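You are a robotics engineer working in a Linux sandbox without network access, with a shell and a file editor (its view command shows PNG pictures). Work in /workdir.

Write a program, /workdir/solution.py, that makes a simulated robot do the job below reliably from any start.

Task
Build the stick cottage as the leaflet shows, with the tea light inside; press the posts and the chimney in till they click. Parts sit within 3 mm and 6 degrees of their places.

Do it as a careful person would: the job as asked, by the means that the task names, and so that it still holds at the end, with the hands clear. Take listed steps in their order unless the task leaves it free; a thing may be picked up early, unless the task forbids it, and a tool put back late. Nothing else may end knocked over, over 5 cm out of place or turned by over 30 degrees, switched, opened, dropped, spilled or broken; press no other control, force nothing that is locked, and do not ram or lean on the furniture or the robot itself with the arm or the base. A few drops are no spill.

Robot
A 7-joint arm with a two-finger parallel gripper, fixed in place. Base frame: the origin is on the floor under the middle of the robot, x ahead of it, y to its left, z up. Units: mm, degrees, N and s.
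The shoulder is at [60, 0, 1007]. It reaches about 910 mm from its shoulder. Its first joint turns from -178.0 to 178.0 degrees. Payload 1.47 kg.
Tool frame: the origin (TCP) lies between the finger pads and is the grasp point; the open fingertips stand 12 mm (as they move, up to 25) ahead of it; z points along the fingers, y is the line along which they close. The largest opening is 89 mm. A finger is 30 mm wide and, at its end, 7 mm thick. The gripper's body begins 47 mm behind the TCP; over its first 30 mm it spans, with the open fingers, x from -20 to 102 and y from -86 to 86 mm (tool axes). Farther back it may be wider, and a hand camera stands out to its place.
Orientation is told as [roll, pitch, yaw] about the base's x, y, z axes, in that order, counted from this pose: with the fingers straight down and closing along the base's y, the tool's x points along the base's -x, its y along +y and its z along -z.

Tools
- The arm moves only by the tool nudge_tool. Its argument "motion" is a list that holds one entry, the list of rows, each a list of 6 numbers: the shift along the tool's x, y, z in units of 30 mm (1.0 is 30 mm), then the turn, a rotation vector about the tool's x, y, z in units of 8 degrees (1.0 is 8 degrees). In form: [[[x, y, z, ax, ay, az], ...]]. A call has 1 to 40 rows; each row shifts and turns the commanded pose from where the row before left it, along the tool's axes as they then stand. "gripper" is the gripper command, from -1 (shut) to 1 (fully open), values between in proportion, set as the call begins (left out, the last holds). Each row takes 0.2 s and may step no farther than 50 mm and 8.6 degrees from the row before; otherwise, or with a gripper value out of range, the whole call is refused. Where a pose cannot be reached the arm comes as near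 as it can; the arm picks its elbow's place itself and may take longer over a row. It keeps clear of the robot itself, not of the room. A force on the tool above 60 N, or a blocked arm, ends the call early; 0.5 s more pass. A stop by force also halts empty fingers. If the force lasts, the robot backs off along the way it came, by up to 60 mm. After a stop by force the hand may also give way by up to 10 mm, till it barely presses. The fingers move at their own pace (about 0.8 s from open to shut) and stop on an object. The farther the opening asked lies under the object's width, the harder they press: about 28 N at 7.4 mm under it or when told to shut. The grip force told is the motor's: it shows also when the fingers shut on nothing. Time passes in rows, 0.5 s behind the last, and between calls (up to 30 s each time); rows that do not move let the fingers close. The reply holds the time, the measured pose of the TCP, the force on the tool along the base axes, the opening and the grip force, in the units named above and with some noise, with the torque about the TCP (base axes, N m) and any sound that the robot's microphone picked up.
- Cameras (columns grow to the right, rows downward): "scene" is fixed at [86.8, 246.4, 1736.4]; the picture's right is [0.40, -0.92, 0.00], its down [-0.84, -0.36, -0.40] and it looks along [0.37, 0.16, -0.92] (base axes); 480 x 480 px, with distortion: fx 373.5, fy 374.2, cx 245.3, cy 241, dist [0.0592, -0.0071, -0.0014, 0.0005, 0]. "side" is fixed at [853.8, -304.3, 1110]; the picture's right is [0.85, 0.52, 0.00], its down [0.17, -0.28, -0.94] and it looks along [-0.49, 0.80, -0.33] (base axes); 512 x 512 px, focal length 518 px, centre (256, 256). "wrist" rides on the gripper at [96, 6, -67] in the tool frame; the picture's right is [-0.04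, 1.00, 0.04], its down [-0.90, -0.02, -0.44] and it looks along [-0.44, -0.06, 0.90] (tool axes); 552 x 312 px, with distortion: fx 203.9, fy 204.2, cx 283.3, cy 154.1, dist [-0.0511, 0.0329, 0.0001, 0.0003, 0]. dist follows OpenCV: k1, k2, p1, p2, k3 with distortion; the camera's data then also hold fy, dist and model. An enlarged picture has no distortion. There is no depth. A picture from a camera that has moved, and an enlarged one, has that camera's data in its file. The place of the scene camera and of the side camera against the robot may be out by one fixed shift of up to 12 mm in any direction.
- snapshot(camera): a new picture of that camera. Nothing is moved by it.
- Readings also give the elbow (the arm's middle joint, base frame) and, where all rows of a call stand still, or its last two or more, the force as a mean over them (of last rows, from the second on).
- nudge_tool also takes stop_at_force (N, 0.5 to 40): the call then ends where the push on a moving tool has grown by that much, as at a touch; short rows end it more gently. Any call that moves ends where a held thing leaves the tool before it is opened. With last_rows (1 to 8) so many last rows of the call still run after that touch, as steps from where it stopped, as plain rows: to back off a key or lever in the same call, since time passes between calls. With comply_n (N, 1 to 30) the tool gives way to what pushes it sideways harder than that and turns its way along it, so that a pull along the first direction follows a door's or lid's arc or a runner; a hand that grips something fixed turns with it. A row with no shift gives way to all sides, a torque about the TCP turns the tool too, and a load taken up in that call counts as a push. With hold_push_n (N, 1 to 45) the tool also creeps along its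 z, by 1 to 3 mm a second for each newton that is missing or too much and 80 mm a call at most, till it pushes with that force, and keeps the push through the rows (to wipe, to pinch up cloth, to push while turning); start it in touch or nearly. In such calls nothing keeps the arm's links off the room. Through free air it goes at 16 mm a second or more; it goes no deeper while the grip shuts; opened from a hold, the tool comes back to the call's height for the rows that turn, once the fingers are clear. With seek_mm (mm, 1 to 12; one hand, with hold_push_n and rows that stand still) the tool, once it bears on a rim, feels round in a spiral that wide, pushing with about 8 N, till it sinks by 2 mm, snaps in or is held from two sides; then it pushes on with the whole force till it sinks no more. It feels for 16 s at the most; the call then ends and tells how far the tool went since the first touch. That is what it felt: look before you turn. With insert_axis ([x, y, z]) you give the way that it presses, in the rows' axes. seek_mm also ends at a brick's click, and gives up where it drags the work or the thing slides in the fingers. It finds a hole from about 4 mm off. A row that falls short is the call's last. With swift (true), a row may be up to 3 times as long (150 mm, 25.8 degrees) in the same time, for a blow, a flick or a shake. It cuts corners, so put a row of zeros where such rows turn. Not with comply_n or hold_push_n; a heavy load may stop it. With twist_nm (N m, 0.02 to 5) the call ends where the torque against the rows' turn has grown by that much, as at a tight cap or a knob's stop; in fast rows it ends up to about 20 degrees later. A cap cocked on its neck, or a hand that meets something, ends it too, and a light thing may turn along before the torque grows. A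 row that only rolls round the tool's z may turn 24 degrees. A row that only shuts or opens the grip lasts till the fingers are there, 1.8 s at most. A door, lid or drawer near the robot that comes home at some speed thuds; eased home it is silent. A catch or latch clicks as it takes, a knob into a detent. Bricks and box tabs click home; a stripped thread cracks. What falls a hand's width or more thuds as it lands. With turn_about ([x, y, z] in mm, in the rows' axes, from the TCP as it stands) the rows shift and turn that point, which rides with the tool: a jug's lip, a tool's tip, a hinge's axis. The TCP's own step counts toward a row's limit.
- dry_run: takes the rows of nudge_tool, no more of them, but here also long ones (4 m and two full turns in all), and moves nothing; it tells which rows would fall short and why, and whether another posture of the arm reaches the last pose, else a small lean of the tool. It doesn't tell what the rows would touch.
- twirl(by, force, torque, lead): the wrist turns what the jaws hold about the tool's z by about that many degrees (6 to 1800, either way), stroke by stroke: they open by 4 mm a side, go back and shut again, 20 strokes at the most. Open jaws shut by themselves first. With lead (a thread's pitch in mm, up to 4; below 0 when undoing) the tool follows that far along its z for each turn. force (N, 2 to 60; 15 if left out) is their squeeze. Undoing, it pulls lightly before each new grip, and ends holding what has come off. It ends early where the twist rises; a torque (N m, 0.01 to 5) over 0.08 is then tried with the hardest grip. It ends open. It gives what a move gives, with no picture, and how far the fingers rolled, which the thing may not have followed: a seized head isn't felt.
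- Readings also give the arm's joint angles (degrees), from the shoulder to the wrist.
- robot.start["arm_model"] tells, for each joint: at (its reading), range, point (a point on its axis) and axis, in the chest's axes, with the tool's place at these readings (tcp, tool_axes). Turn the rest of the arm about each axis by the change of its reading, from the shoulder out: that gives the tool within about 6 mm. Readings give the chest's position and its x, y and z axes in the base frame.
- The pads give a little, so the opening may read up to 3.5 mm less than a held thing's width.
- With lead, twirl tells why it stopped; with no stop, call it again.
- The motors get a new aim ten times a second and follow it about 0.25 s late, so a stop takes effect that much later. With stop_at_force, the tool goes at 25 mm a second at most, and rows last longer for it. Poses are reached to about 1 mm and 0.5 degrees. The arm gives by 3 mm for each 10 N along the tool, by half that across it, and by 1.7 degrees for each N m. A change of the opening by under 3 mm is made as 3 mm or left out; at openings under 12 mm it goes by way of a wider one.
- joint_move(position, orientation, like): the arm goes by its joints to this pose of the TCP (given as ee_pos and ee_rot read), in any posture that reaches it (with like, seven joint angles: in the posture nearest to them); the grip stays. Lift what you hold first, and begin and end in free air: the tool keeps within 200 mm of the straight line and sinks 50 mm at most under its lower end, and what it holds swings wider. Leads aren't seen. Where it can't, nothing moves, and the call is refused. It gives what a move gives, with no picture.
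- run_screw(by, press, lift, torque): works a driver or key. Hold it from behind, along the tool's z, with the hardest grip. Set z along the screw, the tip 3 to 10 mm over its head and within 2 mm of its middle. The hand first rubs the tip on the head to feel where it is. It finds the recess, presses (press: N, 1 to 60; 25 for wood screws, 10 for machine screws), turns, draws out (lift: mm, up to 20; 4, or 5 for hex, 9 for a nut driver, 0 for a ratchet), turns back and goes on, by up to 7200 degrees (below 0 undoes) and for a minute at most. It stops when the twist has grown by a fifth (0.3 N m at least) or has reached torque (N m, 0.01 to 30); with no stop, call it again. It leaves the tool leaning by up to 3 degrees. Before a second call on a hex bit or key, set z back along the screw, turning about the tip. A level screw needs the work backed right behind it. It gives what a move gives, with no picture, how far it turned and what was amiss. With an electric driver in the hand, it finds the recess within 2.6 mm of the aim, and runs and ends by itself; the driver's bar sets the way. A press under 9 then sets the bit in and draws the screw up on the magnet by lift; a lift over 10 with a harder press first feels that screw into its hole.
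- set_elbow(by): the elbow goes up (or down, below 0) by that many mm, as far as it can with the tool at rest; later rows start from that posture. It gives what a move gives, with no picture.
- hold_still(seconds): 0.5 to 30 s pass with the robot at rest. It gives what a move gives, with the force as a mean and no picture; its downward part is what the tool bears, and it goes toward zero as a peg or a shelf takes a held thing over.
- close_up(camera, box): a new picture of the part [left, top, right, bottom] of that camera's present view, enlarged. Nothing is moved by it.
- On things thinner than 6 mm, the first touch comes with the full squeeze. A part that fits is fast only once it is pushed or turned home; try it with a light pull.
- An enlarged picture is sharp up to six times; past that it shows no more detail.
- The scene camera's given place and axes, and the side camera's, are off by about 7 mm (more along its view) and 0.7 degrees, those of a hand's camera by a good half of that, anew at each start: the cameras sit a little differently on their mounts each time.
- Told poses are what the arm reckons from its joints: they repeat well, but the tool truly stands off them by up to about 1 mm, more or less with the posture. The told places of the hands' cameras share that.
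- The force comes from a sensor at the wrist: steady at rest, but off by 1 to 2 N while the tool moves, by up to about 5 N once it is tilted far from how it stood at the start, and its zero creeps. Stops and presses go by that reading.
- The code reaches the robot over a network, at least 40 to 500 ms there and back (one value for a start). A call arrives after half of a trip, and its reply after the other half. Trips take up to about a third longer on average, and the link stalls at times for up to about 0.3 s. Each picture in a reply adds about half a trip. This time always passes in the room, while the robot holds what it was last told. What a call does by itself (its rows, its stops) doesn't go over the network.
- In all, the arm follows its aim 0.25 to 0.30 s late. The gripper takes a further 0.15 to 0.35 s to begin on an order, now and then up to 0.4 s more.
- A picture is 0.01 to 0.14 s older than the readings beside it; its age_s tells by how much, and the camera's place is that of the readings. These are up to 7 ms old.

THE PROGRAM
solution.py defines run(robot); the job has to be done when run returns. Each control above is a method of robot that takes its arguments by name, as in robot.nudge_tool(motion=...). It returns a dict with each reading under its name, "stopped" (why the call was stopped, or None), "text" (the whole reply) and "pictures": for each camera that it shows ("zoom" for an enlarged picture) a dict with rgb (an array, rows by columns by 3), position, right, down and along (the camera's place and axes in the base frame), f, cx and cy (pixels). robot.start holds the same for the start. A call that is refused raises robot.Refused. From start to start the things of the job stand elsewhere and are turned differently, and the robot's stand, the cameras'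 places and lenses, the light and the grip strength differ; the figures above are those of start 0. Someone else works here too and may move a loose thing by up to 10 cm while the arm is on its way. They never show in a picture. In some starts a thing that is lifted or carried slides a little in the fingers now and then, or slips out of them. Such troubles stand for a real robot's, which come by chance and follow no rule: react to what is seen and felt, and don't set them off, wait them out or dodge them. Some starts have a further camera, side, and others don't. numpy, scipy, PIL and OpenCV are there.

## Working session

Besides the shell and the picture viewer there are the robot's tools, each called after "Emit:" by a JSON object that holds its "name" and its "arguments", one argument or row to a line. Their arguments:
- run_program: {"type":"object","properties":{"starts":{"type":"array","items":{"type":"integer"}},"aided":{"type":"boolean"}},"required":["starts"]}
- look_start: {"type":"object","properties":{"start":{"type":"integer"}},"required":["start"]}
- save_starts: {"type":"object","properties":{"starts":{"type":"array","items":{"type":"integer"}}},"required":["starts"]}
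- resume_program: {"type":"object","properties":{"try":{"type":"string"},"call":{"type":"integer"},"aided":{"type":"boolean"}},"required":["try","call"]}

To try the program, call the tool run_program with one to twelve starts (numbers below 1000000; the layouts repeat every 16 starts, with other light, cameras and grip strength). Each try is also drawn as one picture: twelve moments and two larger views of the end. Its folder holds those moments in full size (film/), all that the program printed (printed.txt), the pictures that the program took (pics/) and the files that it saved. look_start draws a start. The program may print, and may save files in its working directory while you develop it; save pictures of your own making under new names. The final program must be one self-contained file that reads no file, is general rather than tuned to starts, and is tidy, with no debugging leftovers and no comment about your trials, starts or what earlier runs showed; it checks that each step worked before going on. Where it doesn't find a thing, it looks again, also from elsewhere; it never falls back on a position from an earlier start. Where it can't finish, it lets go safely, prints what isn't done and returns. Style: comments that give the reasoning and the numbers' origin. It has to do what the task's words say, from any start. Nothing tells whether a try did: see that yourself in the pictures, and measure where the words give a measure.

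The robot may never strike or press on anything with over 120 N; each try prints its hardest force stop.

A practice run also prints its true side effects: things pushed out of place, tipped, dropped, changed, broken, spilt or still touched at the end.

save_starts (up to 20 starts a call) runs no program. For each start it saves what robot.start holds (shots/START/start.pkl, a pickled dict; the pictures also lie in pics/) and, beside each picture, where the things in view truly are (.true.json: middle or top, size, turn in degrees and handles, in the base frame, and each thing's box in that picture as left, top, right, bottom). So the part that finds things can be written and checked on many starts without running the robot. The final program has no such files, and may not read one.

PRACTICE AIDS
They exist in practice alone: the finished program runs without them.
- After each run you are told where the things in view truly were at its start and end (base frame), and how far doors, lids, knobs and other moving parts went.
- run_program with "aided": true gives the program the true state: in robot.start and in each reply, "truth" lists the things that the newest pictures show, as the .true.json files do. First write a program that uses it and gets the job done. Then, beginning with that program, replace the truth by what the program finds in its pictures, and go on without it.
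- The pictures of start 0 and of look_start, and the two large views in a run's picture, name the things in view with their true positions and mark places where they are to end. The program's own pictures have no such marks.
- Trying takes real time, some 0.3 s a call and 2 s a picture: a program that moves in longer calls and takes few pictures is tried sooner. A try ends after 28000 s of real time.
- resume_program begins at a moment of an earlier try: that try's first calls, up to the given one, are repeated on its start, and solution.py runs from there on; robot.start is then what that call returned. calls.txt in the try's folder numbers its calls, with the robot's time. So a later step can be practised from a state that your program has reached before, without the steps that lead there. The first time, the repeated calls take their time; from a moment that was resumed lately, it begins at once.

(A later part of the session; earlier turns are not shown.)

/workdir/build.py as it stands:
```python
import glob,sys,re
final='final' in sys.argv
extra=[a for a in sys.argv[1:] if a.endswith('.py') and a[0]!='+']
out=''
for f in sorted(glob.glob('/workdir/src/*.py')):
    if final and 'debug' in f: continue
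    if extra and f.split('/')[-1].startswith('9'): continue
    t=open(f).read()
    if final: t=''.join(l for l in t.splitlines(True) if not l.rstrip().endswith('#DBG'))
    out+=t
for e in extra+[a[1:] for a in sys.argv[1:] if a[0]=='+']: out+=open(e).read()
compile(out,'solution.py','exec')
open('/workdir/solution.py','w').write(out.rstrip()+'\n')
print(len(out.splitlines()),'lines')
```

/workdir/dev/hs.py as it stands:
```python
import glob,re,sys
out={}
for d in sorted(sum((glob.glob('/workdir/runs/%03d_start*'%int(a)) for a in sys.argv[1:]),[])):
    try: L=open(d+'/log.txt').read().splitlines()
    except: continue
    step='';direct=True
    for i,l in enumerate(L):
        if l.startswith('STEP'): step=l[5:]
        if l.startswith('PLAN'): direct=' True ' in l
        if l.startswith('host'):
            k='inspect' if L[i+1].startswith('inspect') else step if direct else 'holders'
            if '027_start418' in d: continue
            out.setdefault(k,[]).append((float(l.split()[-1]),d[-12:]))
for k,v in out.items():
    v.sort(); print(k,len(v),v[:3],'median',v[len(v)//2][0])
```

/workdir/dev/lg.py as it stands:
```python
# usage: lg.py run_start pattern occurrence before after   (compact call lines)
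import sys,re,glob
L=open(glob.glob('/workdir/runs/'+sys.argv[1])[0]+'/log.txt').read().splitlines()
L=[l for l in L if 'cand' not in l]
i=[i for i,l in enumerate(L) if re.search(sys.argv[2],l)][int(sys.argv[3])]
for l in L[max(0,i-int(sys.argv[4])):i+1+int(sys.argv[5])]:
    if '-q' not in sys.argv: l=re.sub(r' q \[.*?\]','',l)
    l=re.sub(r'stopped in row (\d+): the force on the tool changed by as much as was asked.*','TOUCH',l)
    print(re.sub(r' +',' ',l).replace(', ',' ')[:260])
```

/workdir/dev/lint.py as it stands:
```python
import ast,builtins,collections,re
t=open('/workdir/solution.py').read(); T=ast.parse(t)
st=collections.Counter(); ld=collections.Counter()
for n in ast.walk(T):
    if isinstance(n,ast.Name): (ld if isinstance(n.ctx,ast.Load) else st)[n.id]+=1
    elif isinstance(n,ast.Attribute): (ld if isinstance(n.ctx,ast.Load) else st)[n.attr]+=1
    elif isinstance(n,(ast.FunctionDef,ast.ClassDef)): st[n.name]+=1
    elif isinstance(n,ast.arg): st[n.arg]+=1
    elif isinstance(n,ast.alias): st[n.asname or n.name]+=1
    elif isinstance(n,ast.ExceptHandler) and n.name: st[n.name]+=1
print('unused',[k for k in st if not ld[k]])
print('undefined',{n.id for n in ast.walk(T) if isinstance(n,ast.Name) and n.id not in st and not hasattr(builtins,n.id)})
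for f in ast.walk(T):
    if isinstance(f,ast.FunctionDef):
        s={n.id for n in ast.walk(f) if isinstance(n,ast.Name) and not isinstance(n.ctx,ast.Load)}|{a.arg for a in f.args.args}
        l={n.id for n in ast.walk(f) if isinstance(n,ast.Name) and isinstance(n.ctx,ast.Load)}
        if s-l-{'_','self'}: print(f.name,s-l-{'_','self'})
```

Emit:
{"name": "run_program", "arguments": {
  "starts": [418,425,428,430,431,432,433,434,435,437],
  "aided": true
}}

```text
start 418: the program ran to its end; ended at 909 s after 580 calls; force stops 0; side effects: none; picture: runs/032_start418/film.png
truly, at the start (base frame, mm): plain wall panel middle [170.0, 608.0, 780.0], turned -36.0 degrees; window panel middle [56.0, 692.0, 780.0], turned -36.0 degrees; window panel middle [109.0, 525.0, 780.0], turned -36.0 degrees; door panel middle [-5.0, 608.0, 780.0], turned -36.0 degrees; battery tea light middle [313.0, 158.0, 752.0], turned -173.0 degrees; stick roof middle [600.0, 316.0, 776.0], turned 169.0 degrees; picket fence middle [480.0, 122.0, 765.0], turned 131.0 degrees; picket fence middle [535.0, 191.0, 765.0], turned 160.0 degrees; grooved post middle [75.0, 415.0, 794.0], turned -36.0 degrees; grooved post middle [7.0, 455.0, 792.0], turned 140.0 degrees; grooved post middle [-19.0, 484.0, 794.0], turned 144.0 degrees; grooved post middle [-67.0, 518.0, 794.0], turned -36.0 degrees; chimney middle [406.0, 91.0, 750.0], turned -129.0 degrees; cottage kit board middle [261.0, 413.0, 748.0], turned -36.0 degrees; garden baseboard middle [272.0, 428.0, 750.0], turned -36.0 degrees
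truly, at the end (base frame, mm): plain wall panel middle [322.0, 496.0, 795.0], turned -36.0 degrees; window panel middle [243.0, 483.0, 795.0], turned -126.0 degrees; window panel middle [334.0, 417.0, 795.0], turned -126.0 degrees; door panel middle [255.0, 404.0, 795.0], turned -36.0 degrees; battery tea light middle [289.0, 450.0, 769.0], turned -152.0 degrees; stick roof middle [288.0, 450.0, 871.0], turned 144.0 degrees; picket fence middle [182.0, 387.0, 769.0], turned -36.0 degrees; picket fence middle [261.0, 329.0, 769.0], turned 144.0 degrees; grooved post middle [276.0, 529.0, 797.0], turned -36.0 degrees; grooved post middle [368.0, 462.0, 797.0], turned 144.0 degrees; grooved post middle [209.0, 438.0, 797.0], turned 144.0 degrees; grooved post middle [301.0, 371.0, 797.0], turned -126.0 degrees; chimney middle [288.0, 450.0, 912.0], turned 136.0 degrees; cottage kit board middle [261.0, 413.0, 748.0], turned -36.0 degrees; garden baseboard middle [273.0, 429.0, 750.0], turned -36.0 degrees
The cottage is built.

start 425: the program ran to its end; ended at 620 s after 477 calls; force stops 0; side effects: none; picture: runs/032_start425/film.png
truly, at the start (base frame, mm): plain wall panel middle [404.0, 646.0, 770.0], turned -46.0 degrees; window panel middle [307.0, 748.0, 770.0], turned -46.0 degrees; window panel middle [330.0, 575.0, 770.0], turned -46.0 degrees; door panel middle [218.0, 680.0, 770.0], turned -117.0 degrees; battery tea light middle [561.0, 119.0, 750.0], turned -50.0 degrees; stick roof middle [619.0, 282.0, 766.0], turned 70.0 degrees; picket fence middle [640.0, 109.0, 755.0], turned 137.0 degrees; picket fence middle [702.0, 198.0, 755.0], turned 134.0 degrees; grooved post middle [252.0, 478.0, 782.0], turned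 118.0 degrees; grooved post middle [266.0, 508.0, 782.0], turned 33.0 degrees; grooved post middle [169.0, 565.0, 782.0], turned 143.0 degrees; grooved post middle [157.0, 600.0, 784.0], turned 134.0 degrees; chimney middle [318.0, 307.0, 733.0], turned 66.0 degrees
truly, at the end (base frame, mm): plain wall panel middle [533.0, 509.0, 785.0], turned -46.0 degrees; window panel middle [453.0, 510.0, 785.0], turned -136.0 degrees; window panel middle [531.0, 429.0, 785.0], turned -136.0 degrees; door panel middle [452.0, 431.0, 785.0], turned 134.0 degrees; battery tea light middle [493.0, 470.0, 759.0], turned 9.0 degrees; stick roof middle [492.0, 469.0, 860.0], turned 134.0 degrees; picket fence middle [445.0, 357.0, 759.0], turned 134.0 degrees; picket fence middle [377.0, 428.0, 759.0], turned 133.0 degrees; grooved post middle [572.0, 468.0, 787.0], turned 133.0 degrees; grooved post middle [494.0, 550.0, 787.0], turned -46.0 degrees; grooved post middle [412.0, 472.0, 787.0], turned 134.0 degrees; grooved post middle [490.0, 390.0, 787.0], turned 133.0 degrees; chimney middle [492.0, 469.0, 901.0], turned 60.0 degrees; cottage kit board middle [459.0, 439.0, 738.0], turned -46.0 degrees; garden baseboard middle [473.0, 452.0, 741.0], turned -46.0 degrees
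The cottage is built.

start 428: the program ran to its end; ended at 753 s after 569 calls; force stops 0; side effects: none; picture: runs/032_start428/film.png
truly, at the start (base frame, mm): plain wall panel middle [203.0, 613.0, 780.0], turned -41.0 degrees; window panel middle [96.0, 706.0, 780.0], turned -41.0 degrees; window panel middle [135.0, 535.0, 780.0], turned -41.0 degrees; door panel middle [28.0, 627.0, 780.0], turned -41.0 degrees; battery tea light middle [416.0, 156.0, 761.0], turned -58.0 degrees; stick roof middle [501.0, 322.0, 777.0], turned 132.0 degrees; picket fence middle [484.0, 123.0, 765.0], turned 139.0 degrees; picket fence middle [546.0, 177.0, 765.0], turned 134.0 degrees; grooved post middle [110.0, 410.0, 792.0], turned -38.0 degrees; grooved post middle [23.0, 458.0, 792.0], turned -41.0 degrees; grooved post middle [5.0, 504.0, 794.0], turned 139.0 degrees; grooved post middle [-40.0, 542.0, 794.0], turned 139.0 degrees; chimney middle [222.0, 290.0, 751.0], turned 177.0 degrees; garden baseboard middle [291.0, 426.0, 751.0], turned -41.0 degrees; cottage kit board middle [279.0, 412.0, 748.0], turned -41.0 degrees; leaflet middle [481.0, 649.0, 865.0], turned -38.0 degrees
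truly, at the end (base frame, mm): plain wall panel middle [344.0, 489.0, 795.0], turned -40.0 degrees; window panel middle [266.0, 483.0, 795.0], turned -130.0 degrees; window panel middle [351.0, 410.0, 795.0], turned -130.0 degrees; door panel middle [272.0, 403.0, 795.0], turned -41.0 degrees; battery tea light middle [308.0, 447.0, 769.0], turned -46.0 degrees; stick roof middle [309.0, 445.0, 871.0], turned 140.0 degrees; picket fence middle [198.0, 392.0, 769.0], turned 139.0 degrees; picket fence middle [273.0, 328.0, 769.0], turned 139.0 degrees; grooved post middle [302.0, 526.0, 797.0], turned -40.0 degrees; grooved post middle [388.0, 453.0, 797.0], turned -40.0 degrees; grooved post middle [229.0, 440.0, 797.0], turned 140.0 degrees; grooved post middle [315.0, 367.0, 797.0], turned 49.0 degrees; chimney middle [309.0, 445.0, 912.0], turned -43.0 degrees; cottage kit board middle [279.0, 412.0, 748.0], turned -41.0 degrees; garden baseboard middle [291.0, 426.0, 751.0], turned -40.0 degrees
The cottage is built.

start 430: the program ran to its end; ended at 914 s after 591 calls; force stops 0; side effects: none; picture: runs/032_start430/film.png
truly, at the start (base frame, mm): plain wall panel middle [247.0, 574.0, 784.0], turned -42.0 degrees; window panel middle [140.0, 671.0, 784.0], turned -42.0 degrees; window panel middle [176.0, 495.0, 784.0], turned -42.0 degrees; door panel middle [51.0, 574.0, 784.0], turned 180.0 degrees; battery tea light middle [469.0, 172.0, 764.0], turned -138.0 degrees; stick roof middle [526.0, 278.0, 780.0], turned -113.0 degrees; picket fence middle [522.0, 66.0, 769.0], turned 138.0 degrees; picket fence middle [587.0, 137.0, 769.0], turned 138.0 degrees; grooved post middle [130.0, 387.0, 798.0], turned -42.0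 degrees; grooved post middle [86.0, 427.0, 798.0], turned -42.0 degrees; grooved post middle [42.0, 467.0, 798.0], turned -42.0 degrees; grooved post middle [-3.0, 507.0, 798.0], turned -42.0 degrees; chimney middle [518.0, 17.0, 754.0], turned -84.0 degrees; garden baseboard middle [332.0, 380.0, 754.0], turned -42.0 degrees; cottage kit board middle [319.0, 366.0, 751.0], turned -42.0 degrees
truly, at the end (base frame, mm): plain wall panel middle [388.0, 444.0, 800.0], turned -42.0 degrees; window panel middle [307.0, 440.0, 800.0], turned -132.0 degrees; window panel middle [393.0, 363.0, 800.0], turned -132.0 degrees; door panel middle [312.0, 358.0, 800.0], turned 138.0 degrees; battery tea light middle [351.0, 401.0, 773.0], turned -132.0 degrees; stick roof middle [351.0, 402.0, 877.0], turned -42.0 degrees; picket fence middle [236.0, 348.0, 773.0], turned 137.0 degrees; picket fence middle [310.0, 282.0, 773.0], turned 137.0 degrees; grooved post middle [346.0, 483.0, 801.0], turned -42.0 degrees; grooved post middle [432.0, 406.0, 801.0], turned -43.0 degrees; grooved post middle [268.0, 397.0, 801.0], turned -42.0 degrees; grooved post middle [355.0, 319.0, 801.0], turned -41.0 degrees; chimney middle [351.0, 402.0, 919.0], turned -51.0 degrees; cottage kit board middle [319.0, 366.0, 751.0], turned -42.0 degrees; garden baseboard middle [332.0, 381.0, 754.0], turned -42.0 degrees
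The cottage is built.

start 431: the program ran to its end; ended at 708 s after 499 calls; force stops 0; side effects: none; picture: runs/032_start431/film.png
truly, at the start (base frame, mm): plain wall panel middle [553.0, 513.0, 780.0], turned -52.0 degrees; window panel middle [466.0, 624.0, 780.0], turned -52.0 degrees; window panel middle [482.0, 437.0, 780.0], turned 106.0 degrees; door panel middle [369.0, 570.0, 780.0], turned 47.0 degrees; battery tea light middle [574.0, 114.0, 760.0], turned -84.0 degrees; stick roof middle [724.0, 126.0, 776.0], turned 31.0 degrees; picket fence middle [706.0, -14.0, 765.0], turned 112.0 degrees; picket fence middle [789.0, 18.0, 765.0], turned 131.0 degrees; grooved post middle [415.0, 328.0, 792.0], turned 121.0 degrees; grooved post middle [374.0, 400.0, 793.0], turned -52.0 degrees; grooved post middle [338.0, 445.0, 793.0], turned -52.0 degrees; grooved post middle [286.0, 513.0, 792.0], turned 56.0 degrees; chimney middle [799.0, -79.0, 742.0], turned -45.0 degrees; cottage kit board middle [587.0, 302.0, 748.0], turned -52.0 degrees; garden baseboard middle [602.0, 314.0, 750.0], turned -52.0 degrees
truly, at the end (base frame, mm): plain wall panel middle [667.0, 364.0, 795.0], turned -52.0 degrees; window panel middle [588.0, 373.0, 795.0], turned -142.0 degrees; window panel middle [657.0, 286.0, 795.0], turned 38.0 degrees; door panel middle [578.0, 295.0, 795.0], turned -52.0 degrees; battery tea light middle [623.0, 329.0, 769.0], turned -97.0 degrees; stick roof middle [622.0, 328.0, 870.0], turned 128.0 degrees; picket fence middle [504.0, 300.0, 769.0], turned 128.0 degrees; picket fence middle [564.0, 222.0, 769.0], turned -52.0 degrees; grooved post middle [632.0, 408.0, 796.0], turned 128.0 degrees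; grooved post middle [701.0, 320.0, 796.0], turned -52.0 degrees; grooved post middle [544.0, 340.0, 796.0], turned -52.0 degrees; grooved post middle [613.0, 251.0, 796.0], turned 38.0 degrees; chimney middle [622.0, 328.0, 911.0], turned 28.0 degrees; garden baseboard middle [602.0, 314.0, 750.0], turned -52.0 degrees; cottage kit board middle [587.0, 302.0, 748.0], turned -52.0 degrees
The cottage is built.

start 432: the program ran to its end; ended at 774 s after 487 calls; force stops 0; side effects: none; picture: runs/032_start432/film.png
truly, at the start (base frame, mm): plain wall panel middle [321.0, 676.0, 776.0], turned -38.0 degrees; window panel middle [196.0, 775.0, 776.0], turned 169.0 degrees; window panel middle [257.0, 592.0, 776.0], turned -38.0 degrees; door panel middle [140.0, 664.0, 776.0], turned -88.0 degrees; battery tea light middle [206.0, 425.0, 752.0], turned -57.0 degrees; stick roof middle [586.0, 391.0, 772.0], turned 56.0 degrees; picket fence middle [631.0, 197.0, 760.0], turned 142.0 degrees; picket fence middle [695.0, 295.0, 760.0], turned 137.0 degrees; grooved post middle [221.0, 482.0, 790.0], turned -129.0 degrees; grooved post middle [174.0, 518.0, 790.0], turned 142.0 degrees; grooved post middle [152.0, 546.0, 788.0], turned 151.0 degrees; grooved post middle [57.0, 605.0, 788.0], turned 143.0 degrees; chimney middle [660.0, 131.0, 746.0], turned -150.0 degrees; garden baseboard middle [420.0, 492.0, 746.0], turned -38.0 degrees; cottage kit board middle [408.0, 477.0, 743.0], turned -38.0 degrees
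truly, at the end (base frame, mm): plain wall panel middle [470.0, 559.0, 791.0], turned -37.0 degrees; window panel middle [390.0, 548.0, 791.0], turned -127.0 degrees; window panel middle [481.0, 479.0, 791.0], turned -127.0 degrees; door panel middle [401.0, 468.0, 791.0], turned -37.0 degrees; battery tea light middle [436.0, 514.0, 764.0], turned -179.0 degrees; stick roof middle [435.0, 513.0, 867.0], turned 143.0 degrees; picket fence middle [327.0, 453.0, 764.0], turned 143.0 degrees; picket fence middle [406.0, 393.0, 764.0], turned -37.0 degrees; grooved post middle [425.0, 594.0, 793.0], turned -127.0 degrees; grooved post middle [516.0, 524.0, 793.0], turned 143.0 degrees; grooved post middle [356.0, 503.0, 793.0], turned 143.0 degrees; grooved post middle [446.0, 433.0, 793.0], turned 142.0 degrees; chimney middle [435.0, 513.0, 909.0], turned -149.0 degrees; garden baseboard middle [420.0, 492.0, 746.0], turned -37.0 degrees; cottage kit board middle [408.0, 477.0, 743.0], turned -38.0 degrees; leaflet middle [647.0, 689.0, 859.0], turned -32.0 degrees
The cottage is built.

start 433: the program ran to its end; ended at 703 s after 501 calls; force stops 0; side effects: none; picture: runs/032_start433/film.png
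truly, at the start (base frame, mm): plain wall panel middle [380.0, 551.0, 778.0], turned -47.0 degrees; window panel middle [283.0, 655.0, 778.0], turned -47.0 degrees; window panel middle [304.0, 480.0, 778.0], turned -47.0 degrees; door panel middle [212.0, 558.0, 778.0], turned 24.0 degrees; battery tea light middle [328.0, 262.0, 758.0], turned 105.0 degrees; stick roof middle [724.0, 199.0, 774.0], turned -141.0 degrees; picket fence middle [609.0, 52.0, 762.0], turned 121.0 degrees; picket fence middle [661.0, 71.0, 762.0], turned 131.0 degrees; grooved post middle [250.0, 377.0, 791.0], turned -47.0 degrees; grooved post middle [210.0, 420.0, 791.0], turned 131.0 degrees; grooved post middle [170.0, 463.0, 791.0], turned 38.0 degrees; grooved post middle [129.0, 506.0, 791.0], turned -47.0 degrees; chimney middle [575.0, 1.0, 748.0], turned -167.0 degrees; garden baseboard middle [447.0, 354.0, 748.0], turned -47.0 degrees; cottage kit board middle [433.0, 341.0, 745.0], turned -47.0 degrees; leaflet middle [593.0, 627.0, 861.0], turned -47.0 degrees
truly, at the end (base frame, mm): plain wall panel middle [509.0, 412.0, 793.0], turned -47.0 degrees; window panel middle [428.0, 415.0, 793.0], turned -137.0 degrees; window panel middle [505.0, 331.0, 793.0], turned -137.0 degrees; door panel middle [426.0, 334.0, 793.0], turned -47.0 degrees; battery tea light middle [467.0, 373.0, 766.0], turned 139.0 degrees; stick roof middle [466.0, 373.0, 869.0], turned -47.0 degrees; picket fence middle [350.0, 331.0, 766.0], turned 133.0 degrees; picket fence middle [418.0, 259.0, 766.0], turned 132.0 degrees; grooved post middle [470.0, 453.0, 794.0], turned -47.0 degrees; grooved post middle [547.0, 370.0, 794.0], turned 133.0 degrees; grooved post middle [386.0, 375.0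, 794.0], turned 43.0 degrees; grooved post middle [464.0, 292.0, 794.0], turned -137.0 degrees; chimney middle [466.0, 373.0, 910.0], turned -131.0 degrees; garden baseboard middle [447.0, 355.0, 748.0], turned -47.0 degrees; cottage kit board middle [433.0, 341.0, 745.0], turned -47.0 degrees
The cottage is built.

start 434: the program ran to its end; ended at 752 s after 579 calls; force stops 0; side effects: none; picture: runs/032_start434/film.png
truly, at the start (base frame, mm): plain wall panel middle [170.0, 608.0, 780.0], turned -36.0 degrees; window panel middle [56.0, 692.0, 780.0], turned -36.0 degrees; window panel middle [109.0, 525.0, 780.0], turned -36.0 degrees; door panel middle [-5.0, 608.0, 780.0], turned -36.0 degrees; battery tea light middle [313.0, 158.0, 752.0], turned -173.0 degrees; stick roof middle [600.0, 316.0, 776.0], turned 169.0 degrees; picket fence middle [480.0, 122.0, 765.0], turned 131.0 degrees; picket fence middle [535.0, 191.0, 765.0], turned 160.0 degrees; grooved post middle [75.0, 415.0, 794.0], turned -36.0 degrees; grooved post middle [7.0, 455.0, 792.0], turned 140.0 degrees; grooved post middle [-19.0, 484.0, 794.0], turned 144.0 degrees; grooved post middle [-67.0, 518.0, 794.0], turned -36.0 degrees; chimney middle [413.0, 92.0, 750.0], turned -109.0 degrees
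truly, at the end (base frame, mm): plain wall panel middle [322.0, 496.0, 795.0], turned -36.0 degrees; window panel middle [242.0, 484.0, 795.0], turned -126.0 degrees; window panel middle [334.0, 417.0, 795.0], turned -127.0 degrees; door panel middle [255.0, 405.0, 795.0], turned -36.0 degrees; battery tea light middle [288.0, 450.0, 769.0], turned -155.0 degrees; stick roof middle [287.0, 450.0, 871.0], turned 144.0 degrees; picket fence middle [181.0, 388.0, 769.0], turned 143.0 degrees; picket fence middle [260.0, 330.0, 769.0], turned -36.0 degrees; grooved post middle [276.0, 529.0, 797.0], turned -36.0 degrees; grooved post middle [367.0, 462.0, 797.0], turned 144.0 degrees; grooved post middle [209.0, 438.0, 797.0], turned 143.0 degrees; grooved post middle [300.0, 371.0, 797.0], turned -127.0 degrees; chimney middle [287.0, 450.0, 912.0], turned -171.0 degrees; cottage kit board middle [261.0, 413.0, 748.0], turned -36.0 degrees; garden baseboard middle [272.0, 429.0, 750.0], turned -36.0 degrees
The cottage is built.

start 435: the program ran to its end; ended at 689 s after 498 calls; force stops 0; side effects: none; picture: runs/032_start435/film.png
truly, at the start (base frame, mm): plain wall panel middle [677.0, 13.0, 772.0], turned -103.0 degrees; window panel middle [708.0, 153.0, 772.0], turned -103.0 degrees; window panel middle [575.0, 36.0, 772.0], turned -103.0 degrees; door panel middle [591.0, 184.0, 772.0], turned 69.0 degrees; battery tea light middle [335.0, -408.0, 752.0], turned 8.0 degrees; stick roof middle [591.0, -469.0, 768.0], turned -98.0 degrees; picket fence middle [386.0, -477.0, 757.0], turned 80.0 degrees; picket fence middle [453.0, -486.0, 757.0], turned 76.0 degrees; grooved post middle [458.0, 0.0, 784.0], turned 62.0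 degrees; grooved post middle [473.0, 81.0, 786.0], turned -103.0 degrees; grooved post middle [486.0, 139.0, 786.0], turned -103.0 degrees; grooved post middle [499.0, 196.0, 786.0], turned -12.0 degrees; chimney middle [329.0, -482.0, 742.0], turned 180.0 degrees; cottage kit board middle [533.0, -149.0, 740.0], turned -103.0 degrees; garden baseboard middle [551.0, -154.0, 742.0], turned -103.0 degrees
truly, at the end (base frame, mm): plain wall panel middle [634.0, -173.0, 787.0], turned -103.0 degrees; window panel middle [590.0, -104.0, 787.0], turned 167.0 degrees; window panel middle [565.0, -216.0, 787.0], turned 167.0 degrees; door panel middle [522.0, -148.0, 787.0], turned 77.0 degrees; battery tea light middle [578.0, -161.0, 760.0], turned 76.0 degrees; stick roof middle [578.0, -160.0, 864.0], turned -102.0 degrees; picket fence middle [455.0, -183.0, 760.0], turned 77.0 degrees; picket fence middle [477.0, -87.0, 760.0], turned 77.0 degrees; grooved post middle [646.0, -117.0, 789.0], turned 77.0 degrees; grooved post middle [621.0, -229.0, 789.0], turned -102.0 degrees; grooved post middle [535.0, -92.0, 789.0], turned -102.0 degrees; grooved post middle [509.0, -203.0, 789.0], turned -103.0 degrees; chimney middle [578.0, -160.0, 905.0], turned -114.0 degrees; garden baseboard middle [552.0, -154.0, 742.0], turned -103.0 degrees; cottage kit board middle [533.0, -149.0, 740.0], turned -103.0 degrees
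The cottage is built.

start 437: the program ran to its end; ended at 728 s after 554 calls; force stops 0; side effects: none; picture: runs/032_start437/film.png
truly, at the start (base frame, mm): plain wall panel middle [537.0, 536.0, 773.0], turned -57.0 degrees; window panel middle [459.0, 657.0, 773.0], turned -57.0 degrees; window panel middle [448.0, 478.0, 773.0], turned -57.0 degrees; door panel middle [370.0, 599.0, 773.0], turned -57.0 degrees; battery tea light middle [586.0, 159.0, 753.0], turned 66.0 degrees; stick roof middle [704.0, 158.0, 769.0], turned -179.0 degrees; picket fence middle [672.0, -7.0, 758.0], turned 123.0 degrees; picket fence middle [764.0, 35.0, 758.0], turned 124.0 degrees; grooved post middle [376.0, 386.0, 787.0], turned -57.0 degrees; grooved post middle [344.0, 436.0, 787.0], turned 123.0 degrees; grooved post middle [312.0, 486.0, 787.0], turned -57.0 degrees; grooved post middle [267.0, 514.0, 785.0], turned 113.0 degrees; chimney middle [854.0, -42.0, 735.0], turned 121.0 degrees; cottage kit board middle [553.0, 316.0, 740.0], turned -57.0 degrees; garden baseboard middle [569.0, 327.0, 743.0], turned -57.0 degrees
truly, at the end (base frame, mm): plain wall panel middle [641.0, 374.0, 788.0], turned -57.0 degrees; window panel middle [561.0, 391.0, 788.0], turned -147.0 degrees; window panel middle [623.0, 293.0, 788.0], turned -147.0 degrees; door panel middle [544.0, 311.0, 788.0], turned -57.0 degrees; battery tea light middle [593.0, 341.0, 761.0], turned 102.0 degrees; stick roof middle [591.0, 341.0, 866.0], turned 123.0 degrees; picket fence middle [468.0, 321.0, 761.0], turned 123.0 degrees; picket fence middle [522.0, 237.0, 761.0], turned -57.0 degrees; grooved post middle [609.0, 422.0, 790.0], turned -58.0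 degrees; grooved post middle [672.0, 325.0, 790.0], turned 123.0 degrees; grooved post middle [512.0, 359.0, 790.0], turned -57.0 degrees; grooved post middle [575.0, 262.0, 790.0], turned 32.0 degrees; chimney middle [591.0, 341.0, 908.0], turned -128.0 degrees; garden baseboard middle [569.0, 327.0, 743.0], turned -57.0 degrees; cottage kit board middle [553.0, 316.0, 740.0], turned -57.0 degrees
The cottage is built.
```

```bash
cd /workdir && export OMP_NUM_THREADS=1 OPENBLAS_NUM_THREADS=1 && python3 dev/sm.py 32; grep -h -E '^(baseboard|Hopeless)|leant' runs/032_start*/log.txt | cut -c1-90 | head; python3 dev/fa.py 32; python3 dev/hs.py 32; grep -h '^face' runs/032*/log.txt | awk '{print $NF}' | sort -n | head -5 | tr '\n' ' '
```

```text
418(L2) t906 snaps 5 BUILT creep 0.9 n13 worst 1.2 light tilt 0| post@148:SLID; post@158:rim; post@159:SLID; wind@345:SLID; chim:detour; fenc@513:SLIP; s0.82
425(L9) t618 snaps 5 BUILT creep 0.4 n13 worst 1.5 light tilt 0| 
428(L12) t751 snaps 5 BUILT creep 1.3 n13 worst 1.5 imney tilt 0| post@148:SLID; wind@316:SLID; wind@344:SLID; chim@412:the chimney isn't where it was; s0.91; chim:detour
430(L14) t912 snaps 5 BUILT creep 0.4 n13 worst 1.4 light tilt 0| post@221:SLID; plai@304:SLID; wind@360:SLIP; s0.78; wind@409:rim; wind@415:the window panel doesn't show as it should from the side; s0.74; door@462:SLID
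431(L15) t705 snaps 5 BUILT creep 1.1 n13 worst 2.6 imney tilt 0| plai@276:SLID; fenc@476:rim
432(L0) t771 snaps 5 BUILT creep 0.1 n13 worst 1.4  roof tilt 0| wind@338:SLID
433(L1) t700 snaps 5 BUILT creep 1.3 n13 worst 1.3 fence tilt 0| fenc@476:rim
434(L2) t749 snaps 5 BUILT creep 0.9 n13 worst 1.2 light tilt 0| chim:detour; fenc@550:rim
435(L3) t687 snaps 5 BUILT creep 1.0 n13 worst 1.2 light tilt 0| plai@259:SLID; chim:detour; fenc@475:rim
437(L5) t726 snaps 5 BUILT creep 0.4 n13 worst 1.5 light tilt 0| chim@404:SLID; fenc@467:rim; fenc@477:rim; fenc@486:rim; fenc@531:rim
(124, 124, 287, 292, 219, '032_start418', 442, [28, 86, 89, 88, -32, 74, -79])
(134, 134, 420, 267, 137, '032_start435', 401, [1, 27, -27, 126, -35, 47, 136])
(136, 136, 284, 302, 226, '032_start434', 455, [30, 82, 86, 85, -28, 75, -83])
post 41 [(0.63, '032_start425'), (0.7, '032_start430'), (0.71, '032_start434')] median 0.88
tea light 10 [(0.81, '032_start418'), (0.81, '032_start435'), (0.83, '032_start430')] median 0.85
plain wall 10 [(0.88, '032_start425'), (0.88, '032_start433'), (0.88, '032_start437')] median 0.9
window panel 20 [(0.78, '032_start431'), (0.82, '032_start433'), (0.83, '032_start425')] median 0.87
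door panel 10 [(0.84, '032_start437'), (0.86, '032_start425'), (0.87, '032_start428')] median 0.89
roof 10 [(0.54, '032_start435'), (0.58, '032_start437'), (0.62, '032_start433')] median 0.67
holders 4 [(0.43, '032_start435'), (0.71, '032_start428'), (0.85, '032_start418')] median 0.85
chimney 10 [(0.33, '032_start431'), (0.38, '032_start437'), (0.51, '032_start434')] median 0.67
fence 28 [(0.85, '032_start433'), (0.85, '032_start437'), (0.87, '032_start428')] median 0.88
inspect 12 [(0.6, '032_start425'), (0.61, '032_start431'), (0.61, '032_start434')] median 0.65
0.18 0.64 0.70 0.76 0.79 
```

```bash
cd /workdir && for s in "431 476" "433 476" "435 475"; do set -- $s; echo "== $1"; python3 dev/lg.py 032_start$1 " \.$2 " 0 22 22 | grep -v -E 'pic|shown|evidence' | cut -c1-110; done
```

```text
== 431
confirm [ 0.3 0.5 0.03 0.17 -0.26 0.02]
 .462 t654/850 [775.1 33.5 827.2] [-0.3 -30.6 -49.1] F [ 0.2 -0.1 0.3] w 21.70 
 .463 t657/852 [775.8 34.2 785.7] [-0.4 -30.5 -49.6] F [-0.2 -0.2 0.3] w 21.70 
confirm [-0.02 0.04 0.02 0.04 -0.01 0.04]
 .465 t659/856 [775.9 34.2 786.0] [-0.4 -30.5 -49.6] F [-0.1 -0.2 0.4] w 3.50 
 .466 t662/859 [776.0 34.2 815.9] [-0.4 -30.5 -49.6] F [ 0.1 -0.1 0.1] w 3.50 
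 .468 t668/867 [575.8 206.1 822.2] [0.1 -29.7 127.9] F [ 0.3 -0.4 -0.2] w 3.50 
hold [ 0. 0.09 0.5 -0.12 0. -0.45]
 .470 t670/870 [575.5 205.2 809.6] [0.1 -29.7 127.4] F [ 0.1 -0.2 0.4] w 3.50 
host [-0.22 0.2 -0.01 -0. 0. -0.06] 0.88
 .472 t672/872 [576.2 206.2 804.4] [0.1 -29.7 126.9] F [ 0.4 -0.4 -0. ] w 3.50 
 .473 t674/875 [576.7 206.0 801.7] [0.1 -29.7 126.9] F [ 0.3 -0.2 0.6] w 3.50 TOUCH
 .474 t675/877 [576.7 205.9 801.6] [0.0 -29.8 127.0] F [ 0.3 -1.2 3.5] w 3.50 
 .475 t676/880 [576.8 205.7 801.3] [-0.2 -30.1 127.0] F [ 0.1 -0.8 6.2] w 3.50 
 .476 t677/883 [576.8 205.7 801.3] [-0.2 -30.1 127.0] F [ 0.1 -0.5 0.5] w 3.50 
lowered [ 1.2 0.23 11.14]
 .477 t679/885 [576.1 206.0 823.2] [-0.2 -30.1 127.0] F [ 0.3 -0.5 -0.1] w 3.50 
hold [ 0. 0.37 -0. 0.46 0. -0.31]
 .479 t681/888 [576.1 206.4 809.1] [0.6 -29.9 127.4] F [ 0.2 -0.4 -0.2] w 3.50 
host [-0.09 0.26 0. 0. 0. -0.01] 0.88
 .481 t683/890 [576.2 206.1 804.0] [0.6 -30.0 127.4] F [ 0.2 -0.4 0.1] w 3.50 
 .482 t684/892 [576.1 207.5 804.0] [0.6 -30.0 127.4] F [ 0.1 -0.5 0.1] w 3.50 
 .483 t685/893 [576.3 207.1 803.8] [0.9 -29.3 127.2] F [ 0.1 -0.5 0. ] w 3.50 
 .484 t688/897 [576.5 206.1 790.1] [0.5 -30.0 127.4] F [-0.3 -0.3 0.8] w 3.50 TOUCH
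lowered [ 0.4 -0.51 0.33]
 .485 t690/900 [576.5 206.1 790.1] [0.5 -30.0 127.4] F [-0.1 -0.3 0.4] w 14.00 
 .487 t692/902 [576.9 206.3 844.7] [0.6 -30.0 127.4] F [ 0.3 -0.4 0. ] w 14.00 
confirm [-0.17 -0.14 -0.34 -0.17 0.16 -0.33]
sits [-0.11 -0.08 -0.34] 0.41
== 433
 .461 t651/829 [674.0 57.3 828.8] [0.0 -30.1 131.0] F [-0.5 0.3 0. ] w 21.60 
 .462 t653/830 [672.4 56.4 786.8] [-0.5 -30.2 131.2] F [-0.5 0.2 -0.4] w 21.60 
confirm [-0.04 0.05 -0.01 0. -0.14 0. ]
 .464 t656/834 [672.4 56.3 786.9] [-0.5 -30.2 131.2] F [-0.3 0.1 -0.2] w 4.00 
 .465 t658/837 [672.6 56.6 816.6] [-0.5 -30.2 131.2] F [-0.1 0.1 0. ] w 4.00 
 .467 t661/840 [428.9 244.9 825.0] [0.3 -30.2 133.0] F [-0.4 0.1 -0.1] w 4.00 
hold [ 0. -0.09 0. 0.46 0. 0.01]
 .469 t663/843 [430.2 246.0 809.7] [0.3 -30.2 133.0] F [ 0.1 -0.1 -0.2] w 4.00 
host [ 0.07 0.28 -0. -0. 0. -0.06] 0.87
 .471 t665/845 [429.9 246.1 805.4] [0.3 -30.2 133.0] F [-0.3 0.4 -0.4] w 4.00 
 .472 t666/847 [430.1 246.1 801.9] [0.3 -30.2 133.0] F [0. 0.4 0.4] w 4.00 TOUCH
 .473 t667/850 [430.3 246.3 801.9] [0.2 -30.2 133.0] F [-1.4 -0.2 4.3] w 4.00 
 .474 t669/853 [430.5 246.5 801.9] [0.5 -30.2 132.9] F [-0.8 0.4 5.5] w 3.60 
 .475 t670/856 [430.4 246.3 801.9] [0.1 -30.2 133.2] F [-0.7 0.7 7.2] w 4.00 
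 .476 t671/858 [430.4 246.5 802.2] [0.5 -29.8 133.0] F [-0.1 0.2 0.9] w 4.00 
lowered [ 0.69 0.08 11.48]
 .477 t673/861 [429.9 246.3 823.9] [0.5 -29.7 133.0] F [-0.3 0.5 -0.4] w 4.00 
hold [-0.5 -0.23 -0. -0.01 -0. -0.32]
 .479 t675/863 [429.7 245.7 809.4] [0.0 -30.3 132.2] F [-0.6 0.2 -0.1] w 4.00 
host [-0.07 -0.17 -0.01 0. -0. 0.02] 0.88
 .481 t676/866 [430.0 245.9 805.7] [0.0 -30.3 132.7] F [-0. 0.1 -0.1] w 4.00 
 .482 t678/867 [429.2 244.7 804.1] [0.0 -29.8 132.7] F [-0.2 0. 0. ] w 3.60 
 .483 t679/868 [430.0 245.4 805.3] [0.6 -30.3 132.4] F [-0.2 0.4 -0.2] w 3.60 
 .484 t681/872 [430.3 245.4 790.9] [0.0 -29.8 132.2] F [-0.3 0.5 0.3] w 3.60 TOUCH
lowered [0.93 0.04 0.43]
 .485 t683/875 [430.3 245.3 791.0] [0.0 -29.8 132.2] F [-0.2 0.5 0. ] w 14.00 
 .487 t685/877 [429.4 245.2 845.8] [0.0 -29.8 132.2] F [-0.2 -0.2 -0.2] w 14.00 
confirm [ 0.12 0.12 0.21 0.05 0.13 -0.43]
sits [0.17 0.1 0.21] 0.46
== 435
 .460 t642/840 [381.0 -498.3 820.5] [-0.2 -30.1 79.5] F [0.1 0.2 0.4] w 22.10 
 .461 t645/842 [380.8 -498.1 780.3] [0.1 -29.7 79.4] F [-0.2 0.3 0.5] w 22.10 
confirm [ 0.02 -0.19 -0.11 -0. 0. 0.09]
 .463 t647/845 [380.8 -498.1 780.5] [0.1 -29.7 79.4] F [-0.1 0.2 0.5] w 4.10 
 .464 t649/848 [381.4 -498.1 809.7] [0.1 -29.6 79.4] F [0. 0. 0.3] w 4.10 
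 .465 t650/850 [381.0 -497.8 809.9] [0.0 -29.6 79.4] F [0. 0.1 0.4] w 4.10 {'out of reach approached as far as
 .467 t653/853 [449.9 -204.3 817.5] [-0.1 -30.0 77.5] F [0.2 0.3 0.3] w 4.10 
hold [ 0.5 -0.04 0.5 -0.24 -0. -0.86]
 .469 t655/856 [449.8 -204.7 803.7] [0.7 -29.9 75.8] F [0. 0.2 0.4] w 4.10 
host [ 0.35 0.16 -0. -0. 0. -0.03] 0.89
 .471 t657/858 [450.8 -204.5 799.1] [0.2 -29.6 76.0] F [0.1 0.1 0.4] w 4.10 
 .472 t658/860 [451.1 -204.5 795.6] [0.2 -29.6 76.0] F [-0.1 0.1 0.7] w 3.60 TOUCH
 .473 t659/862 [450.8 -204.3 795.6] [0.1 -29.7 76.1] F [-0.1 -0. 4.4] w 3.60 
 .474 t660/865 [451.0 -204.4 795.6] [0.0 -29.7 76.2] F [-0.7 0.4 7.5] w 3.60 
 .475 t661/867 [450.2 -203.7 795.3] [0.0 -29.7 76.2] F [0. 0.1 0.3] w 3.60 
lowered [-0.17 0.35 10.98]
 .476 t663/869 [450.4 -204.3 818.1] [0.0 -29.7 76.2] F [0.1 0.1 0.1] w 3.60 
hold [ 0.5 0.02 0.5 -0.33 0. -0.37]
 .478 t665/871 [450.6 -203.5 803.5] [-0.3 -30.2 76.9] F [0.1 0.2 0.3] w 3.60 
host [ 0.31 -0.01 -0. -0. -0. -0.02] 0.89
 .480 t666/873 [450.7 -204.5 799.0] [0.0 -29.7 76.7] F [0.2 0. 0.3] w 3.60 
 .481 t669/876 [450.6 -204.4 784.3] [0.0 -29.8 76.7] F [0.1 0.4 0.9] w 3.60 TOUCH
lowered [-0.29 -0.23 0.02]
 .482 t670/879 [450.6 -204.4 784.3] [0.0 -29.8 76.7] F [0.1 0.2 0.6] w 13.90 
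 .484 t672/881 [450.6 -204.6 839.5] [0.0 -29.7 76.7] F [-0.1 0.2 0.2] w 13.90 
confirm [-0.29 0.12 -0.12 -0.33 0.37 -0.53]
sits [-0.15 0.25 -0.12] 0.73
 .487 t673/882 [450.6 -204.1 871.9] [0.0 -29.7 76.7] F [-0.1 0.2 0.3] w 13.90 
 .488 t676/884 [383.7 -112.2 858.1] [-13.2 -5.9 25.5] F [0. 0.2 0.4] w 88.80 
```

```bash
cd /workdir && python3 build.py final && python3 dev/lint.py && awk 'length>120' solution.py | wc -l && grep -n -i -E 'DBG|note\(|keep\(|truth|open\(|pickle|trial|\bstart [0-9]' solution.py; cp solution.py solution_033.py; cp -r src src_033
```

```text
2282 lines
unused ['run', '__init__', '__str__', '_']
undefined set()
0
```

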